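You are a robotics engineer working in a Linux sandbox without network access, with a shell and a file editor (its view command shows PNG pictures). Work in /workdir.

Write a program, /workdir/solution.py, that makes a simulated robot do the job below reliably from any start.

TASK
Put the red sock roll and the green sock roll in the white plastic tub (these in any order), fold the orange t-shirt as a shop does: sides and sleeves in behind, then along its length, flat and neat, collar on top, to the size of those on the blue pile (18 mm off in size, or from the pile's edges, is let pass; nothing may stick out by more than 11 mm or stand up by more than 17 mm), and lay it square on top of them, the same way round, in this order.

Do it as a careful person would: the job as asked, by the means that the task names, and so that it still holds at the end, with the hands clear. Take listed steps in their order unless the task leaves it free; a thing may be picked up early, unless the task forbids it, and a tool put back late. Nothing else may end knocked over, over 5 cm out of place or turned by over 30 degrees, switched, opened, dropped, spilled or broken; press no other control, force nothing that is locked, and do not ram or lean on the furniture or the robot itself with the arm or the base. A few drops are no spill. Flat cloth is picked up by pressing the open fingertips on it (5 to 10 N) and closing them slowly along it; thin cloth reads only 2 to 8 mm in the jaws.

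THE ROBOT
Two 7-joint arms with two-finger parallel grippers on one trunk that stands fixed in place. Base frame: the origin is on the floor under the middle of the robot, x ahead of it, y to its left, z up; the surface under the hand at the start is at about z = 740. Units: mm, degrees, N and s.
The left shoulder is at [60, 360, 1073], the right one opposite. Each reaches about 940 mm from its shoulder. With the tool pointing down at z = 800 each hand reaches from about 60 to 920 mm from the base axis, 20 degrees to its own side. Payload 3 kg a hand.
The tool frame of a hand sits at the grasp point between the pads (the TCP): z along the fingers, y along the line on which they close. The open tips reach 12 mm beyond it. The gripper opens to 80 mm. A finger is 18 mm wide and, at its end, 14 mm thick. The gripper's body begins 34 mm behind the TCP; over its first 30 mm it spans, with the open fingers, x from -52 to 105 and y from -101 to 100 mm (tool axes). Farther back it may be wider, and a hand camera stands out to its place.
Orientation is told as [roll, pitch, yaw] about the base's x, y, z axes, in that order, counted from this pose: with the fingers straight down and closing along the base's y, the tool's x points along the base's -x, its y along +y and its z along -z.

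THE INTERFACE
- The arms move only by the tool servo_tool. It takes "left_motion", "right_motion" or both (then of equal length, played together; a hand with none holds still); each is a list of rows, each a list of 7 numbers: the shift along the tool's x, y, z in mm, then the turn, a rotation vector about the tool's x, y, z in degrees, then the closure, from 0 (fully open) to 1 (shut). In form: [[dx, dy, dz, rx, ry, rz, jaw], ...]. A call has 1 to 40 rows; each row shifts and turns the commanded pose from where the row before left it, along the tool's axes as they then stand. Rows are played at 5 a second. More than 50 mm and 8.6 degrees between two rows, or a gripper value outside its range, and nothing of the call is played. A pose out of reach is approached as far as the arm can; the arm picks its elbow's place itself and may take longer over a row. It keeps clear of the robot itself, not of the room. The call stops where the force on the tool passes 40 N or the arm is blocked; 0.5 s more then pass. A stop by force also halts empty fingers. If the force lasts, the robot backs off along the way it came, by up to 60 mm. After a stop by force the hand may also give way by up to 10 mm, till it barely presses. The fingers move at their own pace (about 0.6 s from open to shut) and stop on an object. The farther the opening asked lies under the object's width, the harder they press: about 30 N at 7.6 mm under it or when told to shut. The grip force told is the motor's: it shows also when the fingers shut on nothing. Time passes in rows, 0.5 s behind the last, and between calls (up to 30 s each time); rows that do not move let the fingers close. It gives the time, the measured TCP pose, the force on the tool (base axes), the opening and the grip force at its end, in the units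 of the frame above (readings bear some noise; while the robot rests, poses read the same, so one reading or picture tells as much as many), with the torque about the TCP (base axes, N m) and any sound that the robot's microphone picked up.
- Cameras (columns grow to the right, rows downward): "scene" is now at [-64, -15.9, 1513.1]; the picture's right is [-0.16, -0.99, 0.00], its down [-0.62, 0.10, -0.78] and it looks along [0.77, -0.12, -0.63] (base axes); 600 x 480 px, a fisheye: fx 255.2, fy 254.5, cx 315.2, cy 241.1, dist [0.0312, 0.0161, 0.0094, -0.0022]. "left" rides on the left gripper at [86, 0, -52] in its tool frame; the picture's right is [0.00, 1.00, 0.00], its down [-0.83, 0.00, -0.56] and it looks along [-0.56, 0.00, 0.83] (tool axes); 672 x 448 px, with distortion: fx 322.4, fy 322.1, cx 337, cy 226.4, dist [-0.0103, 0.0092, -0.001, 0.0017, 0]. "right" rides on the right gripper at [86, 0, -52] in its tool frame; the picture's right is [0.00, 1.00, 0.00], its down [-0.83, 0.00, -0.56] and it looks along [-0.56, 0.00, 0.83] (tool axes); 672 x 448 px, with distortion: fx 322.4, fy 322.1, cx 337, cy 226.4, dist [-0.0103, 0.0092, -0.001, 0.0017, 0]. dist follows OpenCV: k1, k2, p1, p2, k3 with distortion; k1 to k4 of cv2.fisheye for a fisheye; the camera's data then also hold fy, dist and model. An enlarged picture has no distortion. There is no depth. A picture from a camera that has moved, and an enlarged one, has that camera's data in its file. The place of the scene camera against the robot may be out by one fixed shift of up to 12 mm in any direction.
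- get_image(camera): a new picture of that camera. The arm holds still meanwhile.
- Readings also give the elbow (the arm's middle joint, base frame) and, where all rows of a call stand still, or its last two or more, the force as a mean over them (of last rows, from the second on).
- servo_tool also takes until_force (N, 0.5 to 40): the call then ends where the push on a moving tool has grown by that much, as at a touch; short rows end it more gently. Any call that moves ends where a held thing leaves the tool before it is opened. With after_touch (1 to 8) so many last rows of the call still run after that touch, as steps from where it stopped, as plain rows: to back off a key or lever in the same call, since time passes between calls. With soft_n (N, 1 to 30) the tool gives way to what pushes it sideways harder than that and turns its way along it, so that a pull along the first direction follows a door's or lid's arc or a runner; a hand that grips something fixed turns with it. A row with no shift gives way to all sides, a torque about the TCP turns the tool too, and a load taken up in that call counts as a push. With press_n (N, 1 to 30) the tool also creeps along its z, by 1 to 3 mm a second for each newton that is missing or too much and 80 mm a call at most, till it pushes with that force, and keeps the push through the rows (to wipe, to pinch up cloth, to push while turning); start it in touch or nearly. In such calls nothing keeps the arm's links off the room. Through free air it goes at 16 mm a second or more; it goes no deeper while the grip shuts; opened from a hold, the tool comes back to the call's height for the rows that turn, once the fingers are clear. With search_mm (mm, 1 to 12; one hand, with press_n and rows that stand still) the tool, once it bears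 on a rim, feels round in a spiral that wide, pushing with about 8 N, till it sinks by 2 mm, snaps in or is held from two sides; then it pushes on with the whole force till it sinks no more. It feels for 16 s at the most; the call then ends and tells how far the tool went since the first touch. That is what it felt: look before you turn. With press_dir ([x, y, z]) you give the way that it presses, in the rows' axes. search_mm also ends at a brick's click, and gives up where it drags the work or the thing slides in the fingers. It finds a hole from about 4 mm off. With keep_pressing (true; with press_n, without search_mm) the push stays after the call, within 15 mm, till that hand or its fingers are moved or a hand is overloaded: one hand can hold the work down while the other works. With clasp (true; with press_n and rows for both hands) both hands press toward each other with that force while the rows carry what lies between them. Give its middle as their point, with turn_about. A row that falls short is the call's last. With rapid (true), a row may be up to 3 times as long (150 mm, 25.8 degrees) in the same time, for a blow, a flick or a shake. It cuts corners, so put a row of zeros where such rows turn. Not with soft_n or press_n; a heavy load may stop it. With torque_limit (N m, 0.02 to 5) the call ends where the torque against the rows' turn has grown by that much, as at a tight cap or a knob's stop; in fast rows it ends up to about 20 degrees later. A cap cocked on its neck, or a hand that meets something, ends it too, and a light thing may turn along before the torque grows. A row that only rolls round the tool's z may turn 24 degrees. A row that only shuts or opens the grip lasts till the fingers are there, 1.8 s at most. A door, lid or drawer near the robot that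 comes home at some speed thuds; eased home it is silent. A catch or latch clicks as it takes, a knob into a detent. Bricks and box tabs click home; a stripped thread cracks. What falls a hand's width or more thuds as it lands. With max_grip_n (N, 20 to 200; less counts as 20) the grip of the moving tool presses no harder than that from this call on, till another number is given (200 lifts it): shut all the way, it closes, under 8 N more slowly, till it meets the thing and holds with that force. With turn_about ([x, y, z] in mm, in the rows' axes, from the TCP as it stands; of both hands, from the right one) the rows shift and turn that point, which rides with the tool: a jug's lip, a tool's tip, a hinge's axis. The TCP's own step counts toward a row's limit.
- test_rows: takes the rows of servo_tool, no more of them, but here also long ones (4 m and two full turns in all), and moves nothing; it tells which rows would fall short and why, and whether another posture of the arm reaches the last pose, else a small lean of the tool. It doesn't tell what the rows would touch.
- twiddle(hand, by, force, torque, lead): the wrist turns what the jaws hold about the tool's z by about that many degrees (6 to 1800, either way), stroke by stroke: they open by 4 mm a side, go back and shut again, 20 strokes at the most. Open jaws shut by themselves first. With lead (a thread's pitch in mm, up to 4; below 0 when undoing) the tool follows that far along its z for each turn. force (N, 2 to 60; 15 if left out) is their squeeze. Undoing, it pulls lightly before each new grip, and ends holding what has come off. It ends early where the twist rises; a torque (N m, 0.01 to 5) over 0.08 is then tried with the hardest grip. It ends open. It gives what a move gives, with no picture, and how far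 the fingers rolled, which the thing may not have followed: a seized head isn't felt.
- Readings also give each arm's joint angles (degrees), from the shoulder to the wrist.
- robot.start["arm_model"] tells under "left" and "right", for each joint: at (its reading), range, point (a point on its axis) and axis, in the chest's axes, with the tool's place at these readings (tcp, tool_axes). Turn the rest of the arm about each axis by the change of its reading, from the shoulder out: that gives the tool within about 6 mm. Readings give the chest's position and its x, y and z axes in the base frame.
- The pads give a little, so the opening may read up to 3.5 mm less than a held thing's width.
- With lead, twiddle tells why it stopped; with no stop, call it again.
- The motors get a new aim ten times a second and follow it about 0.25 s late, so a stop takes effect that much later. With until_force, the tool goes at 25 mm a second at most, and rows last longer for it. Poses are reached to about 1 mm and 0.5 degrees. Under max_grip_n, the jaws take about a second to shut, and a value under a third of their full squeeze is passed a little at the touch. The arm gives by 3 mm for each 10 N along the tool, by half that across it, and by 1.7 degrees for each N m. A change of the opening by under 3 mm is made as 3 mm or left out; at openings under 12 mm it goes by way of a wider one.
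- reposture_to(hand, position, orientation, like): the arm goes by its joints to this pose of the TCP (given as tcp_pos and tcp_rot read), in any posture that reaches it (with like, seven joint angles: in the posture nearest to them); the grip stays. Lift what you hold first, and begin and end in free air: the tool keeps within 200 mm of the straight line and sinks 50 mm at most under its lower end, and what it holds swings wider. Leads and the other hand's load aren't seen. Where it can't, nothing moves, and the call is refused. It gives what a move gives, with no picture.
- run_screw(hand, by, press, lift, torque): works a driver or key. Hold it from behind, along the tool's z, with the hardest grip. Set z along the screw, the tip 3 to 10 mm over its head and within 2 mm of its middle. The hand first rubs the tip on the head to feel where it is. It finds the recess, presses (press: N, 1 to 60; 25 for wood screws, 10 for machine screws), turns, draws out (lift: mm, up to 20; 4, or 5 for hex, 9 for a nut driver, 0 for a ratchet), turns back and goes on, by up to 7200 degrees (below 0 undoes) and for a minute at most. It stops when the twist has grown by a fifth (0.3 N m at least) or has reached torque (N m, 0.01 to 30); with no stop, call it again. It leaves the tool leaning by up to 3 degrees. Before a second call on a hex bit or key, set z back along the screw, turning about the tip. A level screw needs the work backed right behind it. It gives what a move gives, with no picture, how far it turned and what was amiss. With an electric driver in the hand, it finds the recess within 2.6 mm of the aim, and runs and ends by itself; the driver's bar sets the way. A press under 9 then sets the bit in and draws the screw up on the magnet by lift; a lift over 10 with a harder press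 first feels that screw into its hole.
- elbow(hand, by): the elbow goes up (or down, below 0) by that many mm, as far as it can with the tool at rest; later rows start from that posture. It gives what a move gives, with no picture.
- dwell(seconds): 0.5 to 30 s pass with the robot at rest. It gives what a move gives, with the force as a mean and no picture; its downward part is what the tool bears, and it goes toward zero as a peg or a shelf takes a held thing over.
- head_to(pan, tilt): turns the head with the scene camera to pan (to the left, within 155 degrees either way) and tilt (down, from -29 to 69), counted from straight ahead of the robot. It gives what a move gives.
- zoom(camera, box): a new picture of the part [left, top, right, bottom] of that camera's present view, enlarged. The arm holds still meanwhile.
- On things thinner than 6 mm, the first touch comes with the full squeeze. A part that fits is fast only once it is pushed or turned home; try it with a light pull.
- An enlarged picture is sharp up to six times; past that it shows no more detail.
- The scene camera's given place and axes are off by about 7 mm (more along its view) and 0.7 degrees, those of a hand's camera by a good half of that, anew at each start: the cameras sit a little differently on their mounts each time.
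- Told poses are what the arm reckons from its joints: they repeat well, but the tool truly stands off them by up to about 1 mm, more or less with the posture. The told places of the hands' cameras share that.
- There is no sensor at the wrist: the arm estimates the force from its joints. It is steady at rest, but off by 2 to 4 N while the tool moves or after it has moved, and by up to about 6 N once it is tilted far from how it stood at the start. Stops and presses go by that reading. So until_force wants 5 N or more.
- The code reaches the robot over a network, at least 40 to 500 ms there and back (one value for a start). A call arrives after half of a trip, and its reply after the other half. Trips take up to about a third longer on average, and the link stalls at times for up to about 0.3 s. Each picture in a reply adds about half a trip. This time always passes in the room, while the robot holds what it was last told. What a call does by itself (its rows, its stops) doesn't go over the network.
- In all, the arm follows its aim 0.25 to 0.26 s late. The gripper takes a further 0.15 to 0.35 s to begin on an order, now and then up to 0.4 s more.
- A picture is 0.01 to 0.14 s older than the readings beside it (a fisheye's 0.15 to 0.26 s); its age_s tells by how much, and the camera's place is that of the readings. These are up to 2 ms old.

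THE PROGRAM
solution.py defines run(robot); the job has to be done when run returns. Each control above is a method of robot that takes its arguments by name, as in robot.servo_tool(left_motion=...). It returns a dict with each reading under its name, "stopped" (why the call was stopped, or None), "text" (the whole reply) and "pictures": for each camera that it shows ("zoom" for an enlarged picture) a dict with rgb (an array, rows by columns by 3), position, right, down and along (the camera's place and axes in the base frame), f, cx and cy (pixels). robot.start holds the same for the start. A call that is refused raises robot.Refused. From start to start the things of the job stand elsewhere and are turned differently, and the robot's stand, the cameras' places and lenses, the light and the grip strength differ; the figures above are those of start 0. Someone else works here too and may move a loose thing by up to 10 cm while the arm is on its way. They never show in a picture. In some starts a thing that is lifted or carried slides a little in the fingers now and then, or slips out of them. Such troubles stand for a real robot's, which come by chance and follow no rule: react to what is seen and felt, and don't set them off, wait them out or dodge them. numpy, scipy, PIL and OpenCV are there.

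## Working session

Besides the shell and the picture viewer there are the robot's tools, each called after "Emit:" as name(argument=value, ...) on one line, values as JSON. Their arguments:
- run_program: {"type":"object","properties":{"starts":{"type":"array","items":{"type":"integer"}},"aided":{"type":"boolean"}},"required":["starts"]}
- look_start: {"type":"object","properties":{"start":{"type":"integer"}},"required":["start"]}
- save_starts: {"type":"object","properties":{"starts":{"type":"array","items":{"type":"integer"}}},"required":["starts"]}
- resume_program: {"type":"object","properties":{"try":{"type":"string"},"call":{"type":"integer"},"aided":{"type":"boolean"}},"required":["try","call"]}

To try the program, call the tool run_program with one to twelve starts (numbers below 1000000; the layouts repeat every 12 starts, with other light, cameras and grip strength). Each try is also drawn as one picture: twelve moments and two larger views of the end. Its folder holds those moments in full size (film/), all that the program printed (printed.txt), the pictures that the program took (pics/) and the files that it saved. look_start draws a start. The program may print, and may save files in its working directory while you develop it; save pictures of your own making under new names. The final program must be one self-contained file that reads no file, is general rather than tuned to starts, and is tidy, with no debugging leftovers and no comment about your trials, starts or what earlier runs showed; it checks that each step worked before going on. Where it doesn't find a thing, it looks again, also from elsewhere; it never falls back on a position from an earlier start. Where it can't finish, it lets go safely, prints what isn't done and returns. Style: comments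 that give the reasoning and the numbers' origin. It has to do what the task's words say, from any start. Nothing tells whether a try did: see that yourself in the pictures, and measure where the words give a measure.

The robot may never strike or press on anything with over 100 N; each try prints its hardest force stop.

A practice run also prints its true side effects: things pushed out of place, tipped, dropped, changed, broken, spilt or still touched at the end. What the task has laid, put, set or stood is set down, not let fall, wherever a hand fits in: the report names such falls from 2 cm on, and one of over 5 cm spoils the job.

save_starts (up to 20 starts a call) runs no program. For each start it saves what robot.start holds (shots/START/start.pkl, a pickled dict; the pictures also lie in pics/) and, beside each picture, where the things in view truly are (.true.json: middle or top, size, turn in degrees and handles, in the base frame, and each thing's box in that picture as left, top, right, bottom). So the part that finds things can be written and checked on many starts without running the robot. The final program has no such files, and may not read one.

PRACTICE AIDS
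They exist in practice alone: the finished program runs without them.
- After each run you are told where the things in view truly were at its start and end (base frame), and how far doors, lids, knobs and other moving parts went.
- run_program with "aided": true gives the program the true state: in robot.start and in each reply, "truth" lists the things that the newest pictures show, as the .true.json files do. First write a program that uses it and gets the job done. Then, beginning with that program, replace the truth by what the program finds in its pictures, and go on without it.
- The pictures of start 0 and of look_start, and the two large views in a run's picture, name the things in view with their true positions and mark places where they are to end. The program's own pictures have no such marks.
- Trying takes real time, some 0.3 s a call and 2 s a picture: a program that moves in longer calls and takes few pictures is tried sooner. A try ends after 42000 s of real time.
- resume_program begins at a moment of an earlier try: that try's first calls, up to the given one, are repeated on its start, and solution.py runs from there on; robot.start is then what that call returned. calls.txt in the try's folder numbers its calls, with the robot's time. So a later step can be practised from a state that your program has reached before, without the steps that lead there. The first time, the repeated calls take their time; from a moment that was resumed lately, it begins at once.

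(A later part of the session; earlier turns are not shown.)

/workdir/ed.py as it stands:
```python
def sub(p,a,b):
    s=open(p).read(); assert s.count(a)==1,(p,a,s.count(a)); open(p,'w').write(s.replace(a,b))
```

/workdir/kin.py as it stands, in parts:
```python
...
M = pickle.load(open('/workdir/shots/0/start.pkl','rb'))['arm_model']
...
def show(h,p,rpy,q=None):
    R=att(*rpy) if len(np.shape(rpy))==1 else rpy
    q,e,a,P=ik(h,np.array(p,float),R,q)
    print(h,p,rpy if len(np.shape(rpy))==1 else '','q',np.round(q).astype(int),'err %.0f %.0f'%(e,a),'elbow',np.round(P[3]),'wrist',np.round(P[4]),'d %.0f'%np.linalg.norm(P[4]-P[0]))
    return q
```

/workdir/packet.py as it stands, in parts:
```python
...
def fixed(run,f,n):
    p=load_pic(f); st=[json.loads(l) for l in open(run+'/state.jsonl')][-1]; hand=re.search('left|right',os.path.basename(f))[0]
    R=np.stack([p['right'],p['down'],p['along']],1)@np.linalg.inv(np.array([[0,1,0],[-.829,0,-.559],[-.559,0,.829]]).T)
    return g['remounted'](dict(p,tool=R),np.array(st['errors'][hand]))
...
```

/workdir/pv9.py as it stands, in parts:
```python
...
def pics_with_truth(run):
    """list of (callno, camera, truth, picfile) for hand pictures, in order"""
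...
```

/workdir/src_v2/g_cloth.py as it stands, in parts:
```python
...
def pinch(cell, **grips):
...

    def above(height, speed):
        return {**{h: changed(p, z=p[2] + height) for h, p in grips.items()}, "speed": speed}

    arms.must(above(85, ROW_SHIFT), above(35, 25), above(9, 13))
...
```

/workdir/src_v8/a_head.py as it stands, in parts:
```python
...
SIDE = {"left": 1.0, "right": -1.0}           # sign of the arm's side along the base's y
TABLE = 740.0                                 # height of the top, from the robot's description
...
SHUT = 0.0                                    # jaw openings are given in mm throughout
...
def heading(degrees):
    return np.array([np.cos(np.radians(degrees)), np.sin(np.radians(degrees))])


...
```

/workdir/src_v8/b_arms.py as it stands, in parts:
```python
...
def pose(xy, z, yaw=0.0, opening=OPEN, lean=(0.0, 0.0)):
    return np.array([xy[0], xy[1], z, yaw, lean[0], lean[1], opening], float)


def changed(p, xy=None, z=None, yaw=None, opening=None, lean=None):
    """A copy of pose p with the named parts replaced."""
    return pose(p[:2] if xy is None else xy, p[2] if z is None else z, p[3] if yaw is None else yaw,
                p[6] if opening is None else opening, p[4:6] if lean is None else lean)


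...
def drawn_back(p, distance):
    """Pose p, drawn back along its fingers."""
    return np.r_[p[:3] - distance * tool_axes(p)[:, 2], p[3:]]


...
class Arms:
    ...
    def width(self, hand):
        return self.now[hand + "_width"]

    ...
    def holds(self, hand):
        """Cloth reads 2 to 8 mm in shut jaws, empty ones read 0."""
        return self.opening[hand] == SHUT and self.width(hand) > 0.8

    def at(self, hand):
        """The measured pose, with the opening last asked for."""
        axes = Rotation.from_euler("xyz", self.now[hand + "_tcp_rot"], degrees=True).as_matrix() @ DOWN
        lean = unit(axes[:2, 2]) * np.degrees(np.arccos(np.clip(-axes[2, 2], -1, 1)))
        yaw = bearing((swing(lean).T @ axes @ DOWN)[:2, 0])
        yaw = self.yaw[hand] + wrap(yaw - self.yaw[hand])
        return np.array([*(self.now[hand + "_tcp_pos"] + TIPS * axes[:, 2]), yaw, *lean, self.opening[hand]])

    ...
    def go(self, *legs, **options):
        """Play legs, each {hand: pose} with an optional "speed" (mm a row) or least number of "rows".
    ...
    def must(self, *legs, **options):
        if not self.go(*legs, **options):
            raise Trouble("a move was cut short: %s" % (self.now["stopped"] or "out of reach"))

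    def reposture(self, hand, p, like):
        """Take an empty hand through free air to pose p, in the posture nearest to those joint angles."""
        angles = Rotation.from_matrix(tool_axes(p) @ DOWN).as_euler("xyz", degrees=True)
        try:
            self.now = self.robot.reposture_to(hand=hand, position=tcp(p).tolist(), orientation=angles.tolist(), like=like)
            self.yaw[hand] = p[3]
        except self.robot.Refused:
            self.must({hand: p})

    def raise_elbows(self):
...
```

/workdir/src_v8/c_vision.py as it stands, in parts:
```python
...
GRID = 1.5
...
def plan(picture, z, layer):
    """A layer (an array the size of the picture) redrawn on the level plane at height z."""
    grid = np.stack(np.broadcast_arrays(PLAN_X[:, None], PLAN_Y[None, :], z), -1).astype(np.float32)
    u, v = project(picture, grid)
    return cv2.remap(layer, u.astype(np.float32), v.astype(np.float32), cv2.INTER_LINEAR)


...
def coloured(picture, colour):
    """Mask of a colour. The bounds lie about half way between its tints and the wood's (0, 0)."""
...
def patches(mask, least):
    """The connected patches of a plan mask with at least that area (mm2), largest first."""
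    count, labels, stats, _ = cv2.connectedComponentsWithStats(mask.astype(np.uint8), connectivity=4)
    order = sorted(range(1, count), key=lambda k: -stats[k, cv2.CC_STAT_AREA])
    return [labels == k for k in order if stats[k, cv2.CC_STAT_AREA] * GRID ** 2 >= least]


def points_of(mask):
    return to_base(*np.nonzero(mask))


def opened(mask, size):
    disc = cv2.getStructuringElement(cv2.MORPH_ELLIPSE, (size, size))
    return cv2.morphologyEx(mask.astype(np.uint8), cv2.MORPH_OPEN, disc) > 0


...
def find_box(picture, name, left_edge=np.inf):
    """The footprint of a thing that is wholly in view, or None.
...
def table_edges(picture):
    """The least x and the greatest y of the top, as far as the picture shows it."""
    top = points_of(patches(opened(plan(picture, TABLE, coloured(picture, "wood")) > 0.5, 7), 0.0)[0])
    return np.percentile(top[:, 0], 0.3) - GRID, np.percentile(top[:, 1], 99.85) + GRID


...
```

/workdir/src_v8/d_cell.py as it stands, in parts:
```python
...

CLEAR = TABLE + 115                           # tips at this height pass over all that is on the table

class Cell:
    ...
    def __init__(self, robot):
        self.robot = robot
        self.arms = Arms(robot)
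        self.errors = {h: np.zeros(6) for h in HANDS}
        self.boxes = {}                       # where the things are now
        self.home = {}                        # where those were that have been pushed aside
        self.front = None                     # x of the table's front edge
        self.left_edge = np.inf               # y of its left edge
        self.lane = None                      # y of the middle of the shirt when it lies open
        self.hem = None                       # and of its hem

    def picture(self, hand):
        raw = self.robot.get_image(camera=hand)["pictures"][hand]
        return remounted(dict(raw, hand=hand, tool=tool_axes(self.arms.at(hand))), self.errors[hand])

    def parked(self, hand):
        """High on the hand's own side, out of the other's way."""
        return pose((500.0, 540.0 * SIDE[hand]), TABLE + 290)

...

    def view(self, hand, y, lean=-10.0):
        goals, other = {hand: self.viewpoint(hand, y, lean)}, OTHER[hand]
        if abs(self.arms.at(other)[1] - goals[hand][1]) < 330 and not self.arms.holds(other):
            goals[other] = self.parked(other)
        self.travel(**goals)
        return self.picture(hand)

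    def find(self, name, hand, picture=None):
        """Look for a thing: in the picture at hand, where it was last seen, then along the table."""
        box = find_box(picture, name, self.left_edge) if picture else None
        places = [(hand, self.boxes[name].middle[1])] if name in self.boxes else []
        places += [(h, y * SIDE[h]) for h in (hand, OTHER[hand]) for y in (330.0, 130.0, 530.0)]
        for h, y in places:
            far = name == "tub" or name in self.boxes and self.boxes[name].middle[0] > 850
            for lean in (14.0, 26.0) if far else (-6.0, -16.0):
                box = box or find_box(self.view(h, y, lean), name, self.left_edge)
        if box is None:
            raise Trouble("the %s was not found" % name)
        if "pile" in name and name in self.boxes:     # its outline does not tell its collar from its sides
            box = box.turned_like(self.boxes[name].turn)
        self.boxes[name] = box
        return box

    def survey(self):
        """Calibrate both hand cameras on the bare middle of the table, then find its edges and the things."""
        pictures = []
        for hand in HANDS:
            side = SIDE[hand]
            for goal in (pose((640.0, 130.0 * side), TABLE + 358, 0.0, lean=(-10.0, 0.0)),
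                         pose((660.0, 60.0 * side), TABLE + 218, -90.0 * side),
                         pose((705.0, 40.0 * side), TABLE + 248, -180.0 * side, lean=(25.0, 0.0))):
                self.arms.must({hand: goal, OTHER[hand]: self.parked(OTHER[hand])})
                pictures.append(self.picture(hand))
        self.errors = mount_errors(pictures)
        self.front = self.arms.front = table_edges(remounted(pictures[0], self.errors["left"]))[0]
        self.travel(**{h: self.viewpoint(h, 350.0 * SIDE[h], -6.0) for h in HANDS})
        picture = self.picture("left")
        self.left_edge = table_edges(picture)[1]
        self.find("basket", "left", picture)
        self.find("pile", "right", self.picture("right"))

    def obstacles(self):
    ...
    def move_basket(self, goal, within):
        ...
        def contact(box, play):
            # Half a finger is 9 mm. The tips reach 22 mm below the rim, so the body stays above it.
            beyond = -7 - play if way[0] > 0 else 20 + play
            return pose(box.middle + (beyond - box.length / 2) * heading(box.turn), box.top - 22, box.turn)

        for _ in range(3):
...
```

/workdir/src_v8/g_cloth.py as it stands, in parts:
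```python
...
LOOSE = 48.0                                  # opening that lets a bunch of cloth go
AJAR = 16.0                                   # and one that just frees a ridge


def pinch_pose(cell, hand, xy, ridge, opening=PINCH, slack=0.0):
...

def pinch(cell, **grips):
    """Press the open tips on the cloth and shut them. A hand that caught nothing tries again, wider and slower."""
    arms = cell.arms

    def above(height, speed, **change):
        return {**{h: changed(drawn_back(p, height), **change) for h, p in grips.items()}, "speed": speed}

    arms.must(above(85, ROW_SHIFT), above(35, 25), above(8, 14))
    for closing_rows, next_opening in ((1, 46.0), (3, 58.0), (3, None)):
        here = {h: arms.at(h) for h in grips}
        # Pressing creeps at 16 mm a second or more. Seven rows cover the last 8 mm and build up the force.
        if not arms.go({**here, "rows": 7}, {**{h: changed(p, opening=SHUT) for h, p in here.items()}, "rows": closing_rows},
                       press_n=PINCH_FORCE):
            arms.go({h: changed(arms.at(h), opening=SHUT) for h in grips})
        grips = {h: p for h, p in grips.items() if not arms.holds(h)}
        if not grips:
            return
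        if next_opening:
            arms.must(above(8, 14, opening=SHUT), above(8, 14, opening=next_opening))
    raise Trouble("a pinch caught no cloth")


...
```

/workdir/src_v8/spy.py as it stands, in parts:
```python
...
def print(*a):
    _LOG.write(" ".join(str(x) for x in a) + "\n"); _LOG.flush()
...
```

View /workdir/view/a.png

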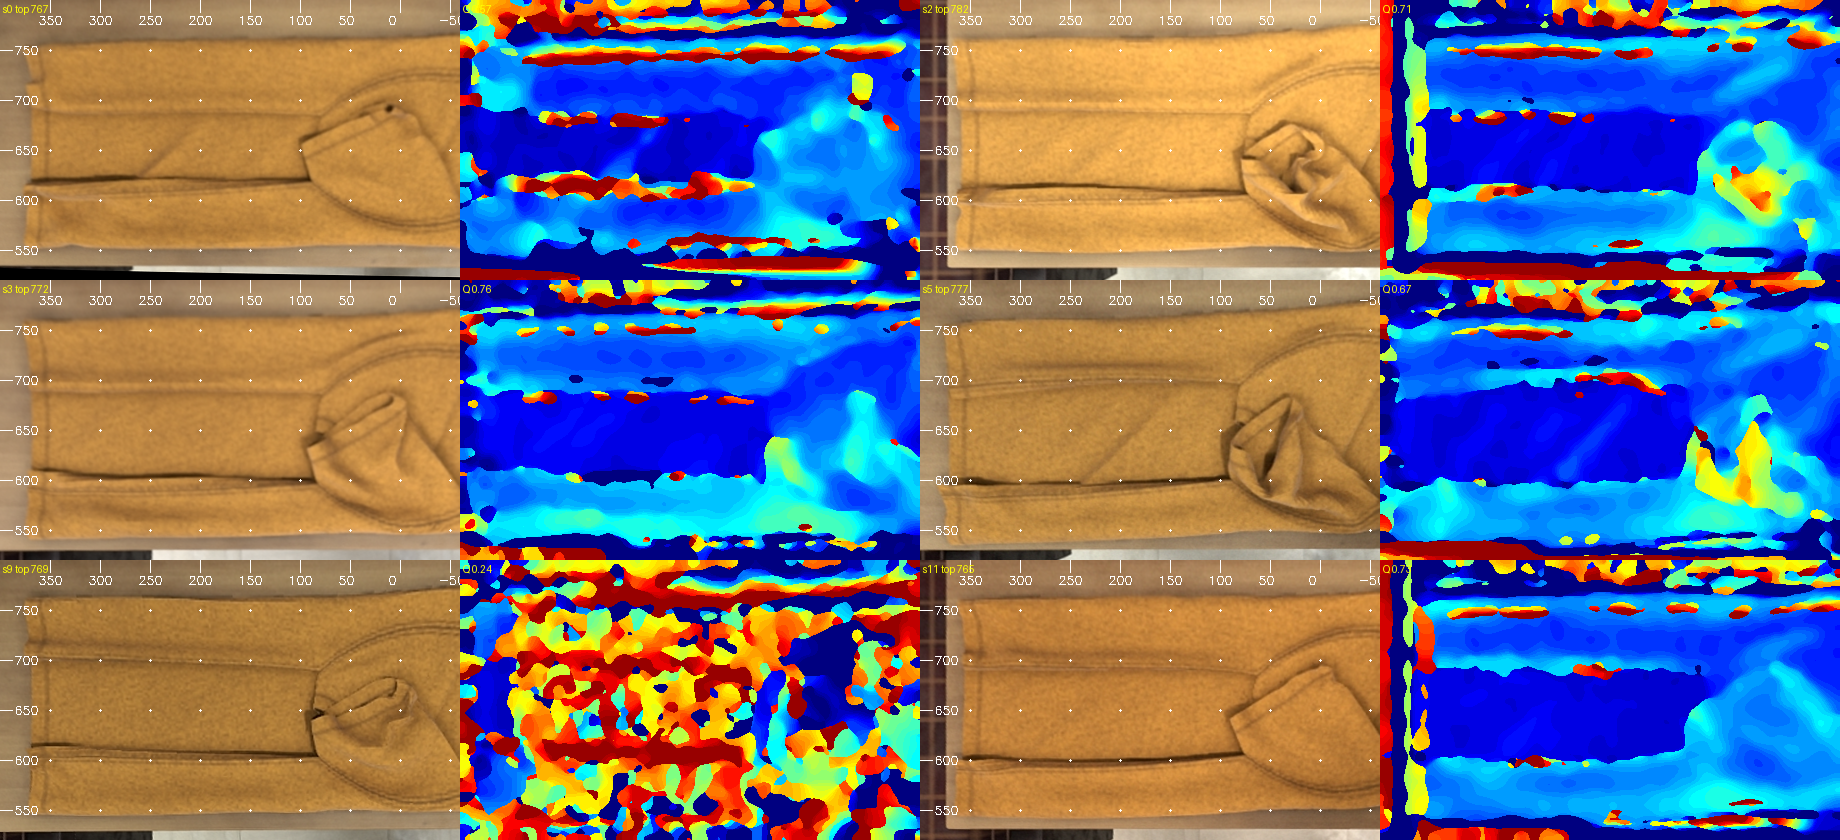

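```bash
cd /workdir && for s in 0 7 10; do echo s$s; grep -A12 "^strip" runs/020_start$s/log.txt | cut -c1-400 | grep -v TRUTH; done; cat src/x14.py
```

```text
s0
strip [[659.5 132.8] 90.0 489x214] [-103.0, -106.0] [105.0, 98.0] [208.0, 204.0] 484.5 [0.0, 0.0, 0.0, 0.0, 0.0, 0.0, -2.0, -2.0, 2.0]
shoulders [[94.0, 20.0], [-96.0, 26.0]]
  #117 servo t=298.4(+6.9) w=6033 25r  L[756  40 926][ -3  17 160] w29.4 F[ 0  0 -2] e[ 350  350 1223] R[ 566 -212  927][  4 -29   7] w30.0 F[-1 -1  0] e[ 176 -342 1378] 
  #118 repos t=299.5(+1.1) w=6038 right [ 566 -212  926][  3 -29   7] e[ 176 -338 1378] q[ 13   6  -3 147 -35  -4  38] 
  #119 elbow t=301.1(+1.6) w=6045 left [756  40 926][ -3  17 160] e[ 321  290 1257] q[   9   42   20   86  -27   40 -159] left hand out of reach, approached as far as the arm can: row 1
  #120 elbow t=302.0(+0.9) w=6049 right [ 566 -213  926][  3 -29   7] e[ 175 -337 1378] q[ 14   6  -4 147 -36  -4  39] right hand out of reach, approached as far as the arm can: row 1
  #121 servo t=304.4(+2.4) w=6093 8r  L[755 -89 764][ -3  17 160] w29.4 F[-1  0 -2] e[ 345  201 1088] q[  25   73   16   52  -31   42 -152] R[562 -82 763][  4 -29   7] w30.0 F[-2 -1  2] e[ 238 -154 1253] q[ 59  44 -36 130 -38 -21  69] 
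  #122 servo t=308.1(+3.7) w=6353 8r press_n L[761 -90 757][ -3  17 160] w2.1 F[1 0 8] e[ 344  198 1072] q[  26   76   16   48  -31   43 -152] R[567 -81 756][  4 -29   7] w0.0 F[-2 -2  8] e[ 244 -152 1246] q[ 58  46 -35 128 -38 -21  69] 
  #123 servo t=308.8(+0.7) w=6377 2r  R[566 -81 757][  4 -29   7] w0.0 F[-2 -2  1] e[ 243 -153 1246] q[ 58  46 -35 129 -38 -21  69] stopped in row 1 (left hand): the arm was blocked (arm near the other arm); the commanded pose is now the measured one
TROUBLE a move was cut short: stopped in row 1 (left hand): the arm was blocked (arm near the other arm); the commanded pose is now the measured one
s7
strip [[655.5 130.5] 90.2 500x221] [-106.0, -109.0] [105.0, 109.0] [212.0, 218.0] 487.357 [7.0, 7.0, 2.0, 2.0, 0.0, -0.0, -3.0, -4.0, -4.0]
shoulders [[94.0, 19.0], [-99.0, 29.0]]
  #109 servo t=269.5(+7.4) w=5936 25r  L[754  31 927][ -3  18 159] w28.9 F[-1  1  1] e[ 353  353 1218] R[ 558 -219  924][  3 -29   7] w30.0 F[-2  1  0] e[ 173 -345 1379] 
  #110 repos t=270.6(+1.1) w=5940 right [ 559 -217  926][  3 -29   7] e[ 171 -341 1380] q[ 11   6  -1 149 -35  -4  37] 
  #111 elbow t=272.4(+1.8) w=5945 left [754  31 927][ -3  18 160] e[ 311  268 1261] q[  17   40   11   87  -20   37 -162] left hand out of reach, approached as far as the arm can: row 1
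  #112 elbow t=273.3(+0.9) w=5948 right [ 559 -217  926][  3 -29   7] e[ 171 -341 1380] q[ 11   6  -1 149 -35  -4  37] right hand out of reach, approached as far as the arm can: row 1
  #113 servo t=276.1(+2.8) w=5969 8r  L[751 -98 764][ -3  18 160] w28.9 F[0 0 1] e[ 340  193 1090] q[  28   73   12   53  -27   40 -152] R[555 -87 763][  4 -29   7] w30.0 F[-3  0 -2] e[ 236 -155 1257] q[ 59  43 -35 132 -34 -21  65] 
  #114 servo t=278.7(+2.6) w=6101 8r press_n L[756 -98 757][ -3  18 160] w2.3 F[-1  2  8] e[ 340  191 1074] q[  28   76   12   49  -27   42 -152] R[560 -86 756][  4 -29   7] w0.0 F[-3  0  6] e[ 240 -151 1248] q[ 59  45 -34 131 -33 -22  65] 
  #115 servo t=279.4(+0.7) w=6153 2r  R[560 -86 757][  3 -29   8] w0.0 F[-2  0  0] e[ 240 -152 1249] q[ 59  45 -34 131 -34 -22  65] stopped in row 1 (left hand): the arm was blocked (arm near the other arm); the commanded pose is now the measured one
TROUBLE a move was cut short: stopped in row 1 (left hand): the arm was blocked (arm near the other arm); the commanded pose is now the measured one
s10
strip [[656.7 136.5] 91.9 487x226] [-109.0, -104.0] [106.0, 106.0] [214.0, 209.0] 479.095 [4.0, 1.0, 0.0, 0.0, -1.0, 0.0, -2.0, -1.0, -0.0]
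shoulders [[95.0, 16.0], [-102.0, 27.0]]
  #115 servo t=301.8(+7.8) w=6397 25r  L[761  44 926][ -3  18 161] w29.2 F[ 2  0 -1] e[ 358  367 1206] R[ 563 -210  927][  4 -29   9] w29.6 F[1 0 2] e[ 178 -355 1377] 
  #116 repos t=303.3(+1.5) w=6402 right [ 565 -209  926][  4 -29   9] e[ 176 -342 1378] q[  4   6   6 148 -31  -4  32] 
  #117 elbow t=305.3(+2.0) w=6407 left [762  44 927][ -3  18 161] e[ 316  276 1258] q[  14   41   13   86  -22   38 -160] left hand out of reach, approached as far as the arm can: row 1
  #118 elbow t=306.3(+1.0) w=6412 right [ 564 -210  926][  4 -29   9] e[ 176 -342 1378] q[  4   6   6 148 -31  -4  32] right hand out of reach, approached as far as the arm can: row 1
  #119 servo t=309.1(+2.8) w=6449 9r  L[760 -86 763][ -3  18 162] w29.2 F[1 0 0] e[ 341  194 1087] q[  28   73    9   52  -24   40 -152] R[561 -81 763][  3 -29   9] w29.6 F[-1 -1  2] e[ 243 -164 1259] q[ 56  42 -30 132 -28 -20  56] 
  #120 servo t=311.9(+2.8) w=6546 8r press_n L[765 -87 758][ -3  18 162] w2.3 F[ 0 -1 10] e[ 340  192 1073] q[  29   76    9   48  -24   41 -153] R[563 -79 759][  4 -29   9] w0.0 F[2 0 7] e[ 247 -163 1255] q[ 55  43 -29 131 -28 -20  56] 
  #121 servo t=313.6(+1.7) w=6586 2r  R[561 -82 761][  3 -29   9] w46.4 F[1 0 1] e[ 244 -163 1257] q[ 56  43 -30 131 -27 -20  56] 
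  #122 servo t=318.8(+5.2) w=6700 10r press_n R[565 -79 757][  3 -29   9] w2.7 F[-2 -1 12] e[ 249 -162 1252] q[ 55  44 -29 130 -27 -21  56] 
  #123 servo t=326.0(+7.2) w=6959 29r  L[755 374 873][  0   0 162] w56.2 F[1 0 1] e[ 322  406 1262] q[ -15   40   17   91  -14   51 -191] R[555 360 869][  7 -32   8] w55.8 F[-1 -1  2] e[ 217  -76 1110] q[ 64  69 -14  48 -14  38  62] 
  #124 servo t=327.6(+1.6) w=6969 3r  L[756 504 907][  0   0 162] w56.2 F[0 1 1] e[ 310  445 1265] R[555 230 905][  7 -32   8] w55.8 F[0 1 1] e[ 193 -125 1256] 
  #125 servo t=333.7(+6.1) w=6987 24r  L[ 672  251 1114][ 0 10  0] w78.4 F[2 0 0] e[ 235  326 1347] R[ 499 -540 1046][0 0 0] w80.0 F[1 2 1] e[  63 -415 1395] 

import itertools
def which(robot):
    return min(STARTS, key=lambda n: np.linalg.norm(np.array(STARTS[n]) - np.r_[robot.start["left_tcp_pos"], robot.start["right_tcp_pos"]]))

def run(robot):
    cell = Cell(robot); arms = cell.arms; arms.front = 530
    n = which(robot)
    cases = [(-95, 748, fr, 3, nr, tilt, 3) for fr in (-10, -22, -30) for nr in (-12, 0, 12) for tilt in (22, 30)]
    cases += [(-145, 752, fr, fc, nr, 28, nc) for fr in (-15, -30) for fc, nc in ((0, 0), (-10, 0), (-10, 10)) for nr in (-12, 8)]
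    cases += [(-145, 775, -30, fc, nr, 28, nc) for fc, nc in ((0, 0), (-10, 0), (-10, 10)) for nr in (-12, 8)]
    for y, x, fr, fc, nr, tilt, nc in cases[n::12]:
        f = pose((x, y), TABLE + 55, fr - 180, 30, fc * across(heading(fr)))
        while wrist_distance("left", f - (0, 0, 50 * (y > -100), 0, 0, 0, 0)) > WRIST_REACH: f[4:6] += heading(fr)
        def near(span): return pose((x - span, y), TABLE + 55, nr, 30, tilt * heading(nr) + nc * across(heading(nr)))
        try:
            cell.travel(left=changed(f, xy=(x, y + 130), z=CLEAR + 60), right=changed(near(200), xy=(x - 200, y - 130), z=CLEAR + 60))
            arms.reposture("right", changed(near(200), xy=(x - 200, y - 130), z=CLEAR + 60), [0, 10, 0, 145, -25, -5, 25])
            arms.raise_elbows()
            arms.must({"left": changed(f, z=f[2] + 50), "right": changed(near(215), z=f[2] + 50)}, {"left": f, "right": near(215), "speed": 20})
            for span in range(205, 150, -6):
                ok = arms.go({"right": near(span)})
                if not ok or "leant" in arms.now["text"]: break
            print("P", y, x, "far", fr, fc, np.round(f[4:6]), "near", nr, tilt, nc, "touch at", span, ok, np.round(arms.now["left_joint angles"]), np.round(arms.now["right_joint angles"]))
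            arms.go({"right": near(215)})
        except Trouble as t:
            print("P", y, x, "far", fr, fc, np.round(f[4:6]), "near", nr, tilt, nc, "TROUBLE", t)
        try: part_hands(cell)
        except Trouble as t: print("part", t)
```

```bash
cd /workdir && sed -n '/^stacked/,$p' runs/020_start1/log.txt | sed 's/TRUTH.*BLUE/BLUE/' | cut -c1-150 | grep -vE "servo.* (1r|4r|5r|7r) " | head -60; python3 - <<'E'
import kin, numpy as np
print(kin.M['right']['range'], kin.M['left']['range'])
kin.show('left',(500,540,1042),(0,0,0)); kin.show('right',(500,-540,1042),(0,0,0))
kin.show('right',(562,-85,752),(0,0,10)); kin.show('right',(562,130,752),(0,0,10)); kin.show('right',(562,-85,900),(0,0,10))
E
```

```text
stacked [[657.2 -29.2] 90.0 234x213] [[647.5 -48. ] 90.0 232x200]
  #159 get_i t=384.8(+0.0) w=6702 right BLUE [641.0, -51.0] 5.0
  #160 servo t=388.2(+3.4) w=6710 12r  R[ 647 -252  873][  0 -25  90] w80.0 F[0 0 0] e[ 271 -410 1317] 
  #161 get_i t=388.2(+0.0) w=6712 right BLUE [641.0, -51.0] 5.0
sides
  #163 servo t=391.8(+2.3) w=6720 8r  R[685  98 868][-8 17 89] w80.0 F[ 0 -2  0] e[ 309 -161 1145] 
  #165 servo t=397.7(+3.8) w=6892 15r  R[ 704 -139  762][ 0 22 44] w80.0 F[2 0 4] e[ 357 -253 1156] 
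  #167 servo t=401.1(+2.5) w=6985 9r  R[ 671 -199 1115][0 6 0] w80.0 F[0 0 0] e[ 226 -317 1351] 
  #168 get_i t=401.1(+0.0) w=6987 right BLUE [577.0, -203.0] -37.0
  #169 servo t=402.9(+1.8) w=6992 2r  R[ 673 -199 1114][ 0 16  0] w80.0 F[-1 -2 -1] e[ 266 -310 1321] 
  #170 get_i t=402.9(+0.0) w=6994 right BLUE [577.0, -203.0] -37.0
  #171 servo t=404.7(+1.8) w=6998 3r  R[ 671 -330 1115][0 6 0] w80.0 F[-1  0 -1] e[ 214 -349 1361] 
  #172 get_i t=404.7(+0.0) w=7000 right BLUE [577.0, -203.0] -37.0
  #173 servo t=406.2(+1.5) w=7003 2r  R[ 674 -330 1114][ 0 16  0] w80.0 F[ 0 -1 -1] e[ 254 -345 1335] 
  #174 get_i t=406.2(+0.0) w=7006 right BLUE [577.0, -203.0] -37.0
  #176 get_i t=408.4(+0.0) w=7012 right BLUE [577.0, -203.0] -37.0
  #177 servo t=409.9(+1.5) w=7016 2r  R[ 673 -130 1115][ 0 16  1] w80.0 F[ 0  0 -1] e[ 281 -288 1303] 
  #178 get_i t=409.9(+0.0) w=7018 right BLUE [577.0, -203.0] -37.0
  #179 servo t=413.7(+3.8) w=7026 9r  R[ 670 -529 1116][0 6 0] w80.0 F[ 0  0 -1] e[ 231 -394 1349] 
  #180 get_i t=413.7(+0.0) w=7028 right TRUTH [[633, -75, 784], [700, -141, 784], [605, -166, 787], [569, -126, 791], [679, -118, 785]] top 831 open 0
  #181 servo t=416.0(+2.3) w=7033 2r  R[ 673 -531 1114][ 0 16  0] w80.0 F[0 1 0] e[ 270 -399 1320] 
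  #182 get_i t=416.0(+0.0) w=7034 right TRUTH [[633, -75, 784], [700, -141, 784], [605, -166, 787], [569, -126, 791], [679, -118, 785]] top 831 open 0
  #183 servo t=418.8(+2.8) w=7040 6r  L[ 672  329 1115][0 6 0] w80.0 F[ 1 -1 -2] e[ 229  446 1339] 
  #184 get_i t=418.8(+0.0) w=7041 left TRUTH [[633, -75, 784], [700, -141, 784], [605, -166, 787], [569, -126, 791], [679, -118, 785]] top 831 open 0.
  #185 servo t=420.3(+1.5) w=7045 2r  L[ 673  331 1115][ 0 16  0] w80.0 F[ 0 -1  0] e[ 266  445 1312] 
  #186 get_i t=420.3(+0.0) w=7047 left TRUTH [[633, -75, 784], [700, -141, 784], [605, -166, 787], [569, -126, 791], [679, -118, 785]] top 831 open 0.
  #188 get_i t=422.5(+0.0) w=7054 left TRUTH [[633, -75, 784], [700, -141, 784], [605, -166, 787], [569, -126, 791], [679, -118, 785]] top 831 open 0.
  #189 servo t=424.1(+1.6) w=7060 2r  L[ 673  130 1115][-1 16  0] w80.0 F[ 1  2 -3] e[ 317  363 1275] 
  #190 get_i t=424.1(+0.0) w=7062 left TRUTH [[633, -75, 784], [700, -141, 784], [605, -166, 787], [569, -126, 791], [679, -118, 785]] top 831 open 0.
  #191 servo t=429.0(+4.9) w=7078 18r  R[523 -83 867][  0  22 142] w80.0 F[ 2 -1  0] e[ 211 -279 1351] 
  #193 servo t=435.8(+4.7) w=7121 20r  L[ 499  540 1041][0 0 0] w80.0 F[ 0 -1 -2] e[  34  524 1354] R[ 671 -196 1115][0 6 0] w80.0 F[ 0 -1 -2] e[ 228 
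  #194 get_i t=435.8(+0.0) w=7123 right BLUE [577.0, -204.0] -37.0
  #195 servo t=437.5(+1.7) w=7127 2r  R[ 674 -198 1115][ 0 16  0] w80.0 F[-1  1 -1] e[ 266 -311 1321] 
  #196 get_i t=437.5(+0.0) w=7128 right BLUE [577.0, -204.0] -37.0
  #197 servo t=439.3(+1.8) w=7132 3r  R[ 671 -329 1114][0 6 0] w80.0 F[0 0 1] e[ 214 -349 1361] 
  #198 get_i t=439.3(+0.0) w=7134 right BLUE [577.0, -204.0] -37.0
  #199 servo t=441.0(+1.7) w=7138 2r  R[ 673 -331 1115][ 0 16  0] w80.0 F[ 0 -1 -1] e[ 254 -347 1336] 
  #200 get_i t=441.0(+0.0) w=7140 right BLUE [577.0, -204.0] -37.0
  #202 get_i t=443.2(+0.0) w=7146 right BLUE [577.0, -204.0] -37.0
  #203 servo t=445.5(+2.3) w=7150 2r  R[ 674 -129 1115][ 0 16  0] w80.0 F[ 0 -1  0] e[ 282 -289 1302] 
  #204 get_i t=445.5(+0.0) w=7152 right BLUE [577.0, -204.0] -37.0
  #205 servo t=449.3(+3.8) w=7159 9r  R[ 670 -529 1115][0 6 0] w80.0 F[-1  0 -1] e[ 231 -395 1349] 
  #206 get_i t=449.3(+0.0) w=7161 right TRUTH [[633, -75, 783], [700, -141, 784], [606, -166, 787], [570, -126, 791], [680, -118, 784]] top 831 open 0
  #207 servo t=451.6(+2.3) w=7165 2r  R[ 673 -531 1114][ 0 16  0] w80.0 F[ 0 -1  0] e[ 270 -400 1320] 
  #208 get_i t=451.6(+0.0) w=7166 right TRUTH [[633, -75, 783], [700, -141, 784], [606, -166, 787], [570, -126, 791], [680, -118, 784]] top 831 open 0
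  #209 servo t=454.1(+2.5) w=7172 6r  L[ 672  331 1116][0 6 0] w80.0 F[-2  0 -1] e[ 229  449 1338] 
  #210 get_i t=454.1(+0.0) w=7173 left TRUTH [[633, -75, 783], [700, -141, 784], [606, -166, 787], [570, -126, 791], [680, -118, 784]] top 831 open 0.
  #211 servo t=455.6(+1.5) w=7177 2r  L[ 674  330 1115][ 0 16  0] w80.0 F[ 1 -1 -3] e[ 267  447 1310] 
  #212 get_i t=455.6(+0.0) w=7179 left TRUTH [[633, -75, 783], [700, -141, 784], [606, -166, 787], [570, -126, 791], [680, -118, 784]] top 831 open 0.
  #214 get_i t=457.8(+0.0) w=7185 left TRUTH [[633, -75, 783], [700, -141, 784], [606, -166, 787], [570, -126, 791], [680, -118, 784]] top 831 open 0.
  #215 servo t=459.4(+1.6) w=7188 2r  L[ 673  132 1115][ 0 16  0] w80.0 F[ 2 -1 -1] e[ 318  364 1274] 
  #216 get_i t=459.4(+0.0) w=7189 left TRUTH [[633, -75, 783], [700, -141, 784], [606, -166, 787], [570, -126, 791], [680, -118, 784]] top 831 open 0.
  #217 servo t=464.2(+4.8) w=7200 18r  R[522 -84 866][  0  22 143] w80.0 F[ 0 -2  0] e[ 214 -284 1351] 
  #219 servo t=470.1(+3.8) w=7277 15r  R[ 694 -209  763][  0  22 101] w80.0 F[0 1 2] e[ 336 -286 1232] 
  #221 servo t=475.1(+4.0) w=7312 16r  R[ 671 -329 1115][0 6 0] w80.0 F[ 0  0 -1] e[ 213 -350 1361] 
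  #222 get_i t=475.1(+0.0) w=7314 right BLUE [659.0, -331.0] -75.0
  #223 servo t=476.8(+1.7) w=7317 2r  R[ 673 -332 1114][ 0 16  0] w80.0 F[ 0 -1  0] e[ 252 -349 1337] 
  #224 get_i t=476.8(+0.0) w=7319 right BLUE [659.0, -331.0] -75.0
  #225 servo t=480.8(+4.0) w=7328 14r  R[ 635 -219  866][  0  22 108] w80.0 F[-1  0  0] e[ 264 -308 1323] 
  #229 servo t=489.2(+3.9) w=7453 16r  R[ 670 -374 1116][0 6 0] w80.0 F[ 0  0 -2] e[ 211 -361 1363] 
[[-164.0, 164.0], [-99.0, 99.0], [-164.0, 164.0], [6.0, 174.0], [-164.0, 164.0], [-33.0, 179.0], [-209.0, 119.0]] [[-164.0, 164.0], [-99.0, 99.0], [-164.0, 164.0], [6.0, 174.0], [-164.0, 164.0], [-33.0, 179.0], [-209.0, 119.0]]
left (500, 540, 1042) (0, 0, 0) q [-17 -10  -5 135  -1  55 -21] err 0 0 elbow [  81.  374. 1399.] wrist [ 418.  508. 1249.] d 426
right (500, -540, 1042) (0, 0, 0) q [-18 -10  -5 135  -1  55 -21] err 0 0 elbow [  81. -374. 1399.] wrist [ 418. -508. 1249.] d 426
right (562, -85, 752) (0, 0, 10) q [ 24  37   4 120  -7  24  23] err 0 0 elbow [ 291. -252. 1277.] wrist [ 488. -133.  959.] d 498
right (562, 130, 752) (0, 0, 10) q [39 53  6 87 -7 41 38] err 0 0 elbow [ 288. -162. 1197.] wrist [504.  64. 959.] d 624
right (562, -85, 900) (0, 0, 10) q [ 24  18   5 122  -2  40  20] err 0 0 elbow [ 217. -283. 1349.] wrist [ 486. -130. 1107.] d 486
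```

```bash
cd /workdir && tail -16 runs/020_start9/log.txt | cut -c1-460 | head -9; grep -h "stopped in" runs/020_start*/log.txt | sed 's/e\[[^]]*\]//g' | cut -c1-260
```

```text
  #138 servo t=366.8(+4.4) w=7056 11r  L[ 673  254 1115][ 0 10  0] w80.0 F[2 0 1] e[ 231  231 1320] R[ 504 -540 1040][0 0 0] w80.0 F[-1 -1  0] e[  60 -445 1388] 
  #139 get_i t=366.8(+0.0) w=7058 left TRUTH [[603, 341, 750], [697, 353, 756], [635, 239, 745], [653, 194, 749], [666, 333, 746]] top 780 open 0.29 CORNERS [[762, 359, 751], [543, 334, 745], [565, 110, 754], [781, 141, 743]]
packet [[665.2 231.6] 97.6 236x229] [-116.0, -103.0] [110.0, 111.0] [226.0, 214.0] [[-116.0, 115.0], [-116.0, 117.0], [-117.0, 116.0], [-113.0, 115.0], [-110.0, 115.0]]
  #140 servo t=374.4(+7.6) w=7075 24r  L[777 276 927][ -3   0 168] w37.1 F[0 2 1] e[ 311  242 1245] R[573 -10 928][  3 -29  15] w37.1 F[ 2  1 -1] e[ 169 -216 1345] 
  #141 repos t=376.6(+2.2) w=7080 right [573 -10 926][  3 -29  15] e[ 211 -272 1349] q[ 30  18   1 128 -41   7  54] 
  #142 elbow t=378.1(+1.5) w=7083 left [777 277 927][ -3   0 168] e[ 316  286 1262] q[-158  -41  161   83   11   58 -190] left hand out of reach, approached as far as the arm can: row 1
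  #143 elbow t=379.2(+1.1) w=7085 right [572 -10 925][  3 -29  15] e[ 211 -272 1349] q[ 30  18   1 128 -41   7  54] right hand out of reach, approached as far as the arm can: row 1
  #144 servo t=382.0(+2.8) w=7105 9r  L[777 147 762][ -3   0 168] w37.1 F[1 0 2] e[ 332  188 1131] q[-139  -68  144   69   38   55 -191] R[568 118 763][  3 -29  15] w37.1 F[-2  0 -1] e[ 261 -149 1221] q[ 50  49 -11 102 -50   3  77] 
  #145 servo t=383.9(+1.9) w=7145 8r press_n L[777 146 761][ -3   0 168] w37.1 F[0 1 3] e[ 332  188 1128] q[-139  -68  144   68   38   55 -191] R[571 120 760][  2 -29  15] w37.1 F[-1  0  0] e[ 262 -148 1217] q[ 49  49 -11 101 -49   4  77] stopped in row 6 (right hand): the force on the tool passed its limit at 41 N (the readings are from after the stop); the commanded pose is now the measured one
  #24 servo t=43.2(+1.8) w=148 6r until_force R[ 622 -184  798][  0  26 100] w75.9 F[1 0 1]  stopped in row 4 (right hand): the force on the tool changed by as much as was asked; the commanded pose now lies on the row's line, as far along as the tool got
  #123 servo t=308.8(+0.7) w=6377 2r  R[566 -81 757][  4 -29   7] w0.0 F[-2 -2  1]  q[ 58  46 -35 129 -38 -21  69] stopped in row 1 (left hand): the arm was blocked (arm near the other arm); the commanded pose is now the measured one
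TROUBLE a move was cut short: stopped in row 1 (left hand): the arm was blocked (arm near the other arm); the commanded pose is now the measured one
  #192 servo t=431.1(+2.1) w=7097 7r  R[524 -84 784][  0  22 142] w80.0 F[-1  0  2]  stopped in row 7 (right hand): the force on the tool passed its limit at 40 N (the readings are from after the stop); the commanded pose is now the measured one
  #59 servo t=124.0(+2.0) w=1596 18r  L[620 394 790][0 0 8] w79.6 F[ 1 -1  0]  stopped in row 7 (left hand): the force on the tool passed its limit at 40 N (the readings are from after the stop); the commanded pose is now the measured one
  #60 servo t=126.7(+2.7) w=1609 13r  L[794 406 791][0 0 3] w79.6 F[ 0 -2  2]  stopped in row 10 (left hand): the force on the tool passed its limit at 40 N (the readings are from after the stop); the commanded pose is now the measured one
  #59 servo t=128.8(+2.8) w=1352 18r  L[681 239 791][ 0  0 -2] w79.6 F[0 0 0]  stopped in row 10 (left hand): the force on the tool passed its limit at 40 N (the readings are from after the stop); the commanded pose is now the measured one
  #59 servo t=121.6(+1.9) w=1315 19r  L[601 199 789][0 0 2] w80.0 F[2 0 2]  stopped in row 7 (left hand): the force on the tool passed its limit at 40 N (the readings are from after the stop); the commanded pose is now the measured one
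  #69 servo t=138.1(+4.4) w=1271 20r  L[846 291 791][ 0 -1  0] w79.8 F[0 1 0]  stopped in row 19 (left hand): the force on the tool passed its limit at 40 N (the readings are from after the stop); the commanded pose is now the measured one
  #59 servo t=118.9(+3.6) w=1303 18r  L[794 278 792][ 0  0 -4] w80.0 F[2 0 0]  stopped in row 15 (left hand): the force on the tool passed its limit at 40 N (the readings are from after the stop); the commanded pose is now the measured one
  #59 servo t=112.1(+2.6) w=1298 17r  L[717 276 791][ 0  0 -4] w79.6 F[ 0  0 -1]  stopped in row 10 (left hand): the force on the tool passed its limit at 40 N (the readings are from after the stop); the commanded pose is now the measured one
  #60 servo t=113.8(+1.7) w=1306 9r  L[798 271 791][ 0  0 -3] w79.6 F[0 0 0]  stopped in row 6 (left hand): the force on the tool passed its limit at 40 N (the readings are from after the stop); the commanded pose is now the measured one
  #115 servo t=279.4(+0.7) w=6153 2r  R[560 -86 757][  3 -29   8] w0.0 F[-2  0  0]  q[ 59  45 -34 131 -34 -22  65] stopped in row 1 (left hand): the arm was blocked (arm near the other arm); the commanded pose is now the measured one
TROUBLE a move was cut short: stopped in row 1 (left hand): the arm was blocked (arm near the other arm); the commanded pose is now the measured one
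  #59 servo t=111.5(+1.4) w=1467 17r  L[582 392 789][0 0 3] w80.0 F[ 0  1 -3]  stopped in row 4 (left hand): the force on the tool passed its limit at 40 N (the readings are from after the stop); the commanded pose is now the measured one
  #145 servo t=383.9(+1.9) w=7145 8r press_n L[777 146 761][ -3   0 168] w37.1 F[0 1 3]  q[-139  -68  144   68   38   55 -191] R[571 120 760][  2 -29  15] w37.1 F[-1  0  0]  q[ 49  49 -11 101 -49   4  77] stopped in row 6 (right hand): the force on the tool pa
```

```bash
cd /workdir
python3 - <<'E'
from ed import sub
# ---- arms
sub('src/b_arms.py','''        except self.robot.Refused:
            self.must({hand: p})
''','''        except self.robot.Refused:
            self.must({hand: changed(p, opening=self.opening[hand])})
''')
# ---- vision
sub('src/c_vision.py','''    """The least x and the greatest y of the top, as far as the picture shows it."""
    top = points_of(patches(opened(plan(picture, TABLE, coloured(picture, "wood")) > 0.5, 7), 0.0)[0])
    return np.percentile(top[:, 0], 0.3) - GRID, np.percentile(top[:, 1], 99.85) + GRID
''','''    """The front, left and right edge of the top, as far as the picture shows it."""
    top = points_of(patches(opened(plan(picture, TABLE, coloured(picture, "wood")) > 0.5, 7), 0.0)[0])
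    return np.percentile(top[:, 0], 0.3) - GRID, np.percentile(top[:, 1], 99.85) + GRID, np.percentile(top[:, 1], 0.15) - GRID
''')
# ---- cell
sub('src/d_cell.py','''        self.left_edge = np.inf               # y of its left edge
''','''        self.left_edge = np.inf               # y of its left edge
        self.right_edge = -np.inf             # and of its right one
''')
sub('src/d_cell.py','''    def view(self, hand, y, lean=-10.0):''','''    def rest(self):
        """Part the empty hands, each toward its own side, and park them with their wrists unwound."""
        self.arms.go({h: changed(p, z=max(p[2], CLEAR)) for h in HANDS for p in [self.arms.at(h)]},
                     {h: changed(p, xy=(p[0], np.clip(p[1] + 130 * SIDE[h], -540, 540)), z=max(p[2], CLEAR + 50))
                      for h in HANDS for p in [self.arms.at(h)]})
        for hand in HANDS:
            self.arms.reposture(hand, self.parked(hand), [0, -5, 0, 135, 0, 50, 0])

    def view(self, hand, y, lean=-10.0):''')
sub('src/d_cell.py','''            far = name == "tub" or name in self.boxes and self.boxes[name].middle[0] > 850
            for lean in (14.0, 26.0) if far else (-6.0, -16.0):
                box = box or find_box(self.view(h, y, lean), name, self.left_edge)''','''            # The middle of the view lies at x = 770 with the hand upright, and 6.4 mm farther for each degree of lean.
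            x = self.boxes[name].middle[0] if name in self.boxes else 860.0 if name == "tub" else 720.0
            first = np.clip((x - 770) / 6.4, -26.0, 14.0)
            for lean in (first, first + (12 if first > 0 else -10)):
                box = box or find_box(self.view(h, y, lean), name, self.left_edge)''')
sub('src/d_cell.py','''        self.find("pile", "right", self.picture("right"))
''','''        picture = self.picture("right")
        self.right_edge = table_edges(picture)[2]
        self.find("pile", "right", picture)
''')
sub('src/d_cell.py','''            return pose(box.middle + (beyond - box.length / 2) * heading(box.turn), box.top - 22, box.turn)
''','''            return pose(box.middle + (beyond - box.length / 2) * heading(box.turn), box.top - 22 + BASKET_RISE * (1 if box is goal else -1), box.turn)
''')
sub('src/d_cell.py','''CLEAR = TABLE + 115 ''','''BASKET_RISE = 0.0
CLEAR = TABLE + 115 ''')
# ---- cloth
sub('src/g_cloth.py','''AJAR = 16.0                                   # and one that just frees a ridge
''','''AJAR = 16.0                                   # and one that just frees a ridge
PLY = 0.95                                    # what each ply of cloth adds to the reading of shut jaws
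''')
sub('src/g_cloth.py','''def pinch(cell, **grips):
    """Press the open tips on the cloth and shut them. A hand that caught nothing tries again, wider and slower."""
''','''def pinch(cell, plies=4, **grips):
    """Press the open tips on the cloth and shut them. A hand that caught too little tries again, wider and slower.

    A ridge of both the shirt's front and back has four plies. Held by one of them, the other would slide askew.
    """
''')
sub('src/g_cloth.py','''    for closing_rows, next_opening in ((1, 46.0), (3, 58.0), (3, None)):
''','''    for closing_rows, wider in ((1, 8.0), (3, 18.0), (3, None)):
''')
sub('src/g_cloth.py','''        grips = {h: p for h, p in grips.items() if not arms.holds(h)}
        if not grips:
            return
        if next_opening:
            arms.must(above(8, 14, opening=SHUT), above(8, 14, opening=next_opening))
''','''        least = (plies - 1) * PLY if wider else 0.0
        grips = {h: p for h, p in grips.items() if not arms.holds(h) or arms.width(h) < least}
        if not grips:
            return
        if wider:
            opened_wider = {h: changed(arms.at(h), opening=p[6] + wider) for h, p in grips.items()}
            arms.go({h: drawn_back(changed(p, opening=SHUT), 4) for h, p in opened_wider.items()},
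                    {h: drawn_back(p, 4) for h, p in opened_wider.items()}, {h: drawn_back(p, 8) for h, p in opened_wider.items()})
''')
sub('src/g_cloth.py','''    def above(height, speed, **change):
        return {**{h: changed(drawn_back(p, height), **change) for h, p in grips.items()}, "speed": speed}
''','''    def above(height, speed):
        return {**{h: drawn_back(p, height) for h, p in grips.items()}, "speed": speed}
''')
E
cat ed.py; python3 - <<'E'
from packet import *
for s in range(12):
    run='runs/020_start%d'%s; P=pics_with_truth(run)
    n,c,t,f=P[7]; p=fixed(run,f,n); b=g['find_box'](p,'pile')
    print(s,c,np.round(g['table_edges'](p)),b and (np.round(b.middle),round(b.turn)))
E
```

```text
def sub(p,a,b):
    s=open(p).read(); assert s.count(a)==1,(p,a,s.count(a)); open(p,'w').write(s.replace(a,b))
0 right [ 530.  339. -801.] (array([ 694., -391.]), 15)
1 right [ 542.  356. -796.] (array([ 682., -374.]), 7)
2 right [ 534.  350. -838.] (array([ 681., -528.]), -6)
3 right [ 541.  348. -838.] (array([ 690., -426.]), 1)
4 right [ 544.  352. -838.] (array([ 675., -485.]), -4)
5 right [ 532.  364. -838.] (array([ 680., -414.]), 3)
6 right [ 534.  352. -648.] (array([ 696., -219.]), 0)
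7 right [ 542.  358. -800.] (array([ 695., -395.]), 8)
8 right [ 532.  358. -748.] (array([ 696., -318.]), 2)
9 right [ 535.  351. -838.] (array([ 697., -432.]), 3)
10 right [ 535.  366. -748.] (array([ 677., -336.]), 0)
11 right [ 536.  356. -838.] (array([ 677., -511.]), 2)
```

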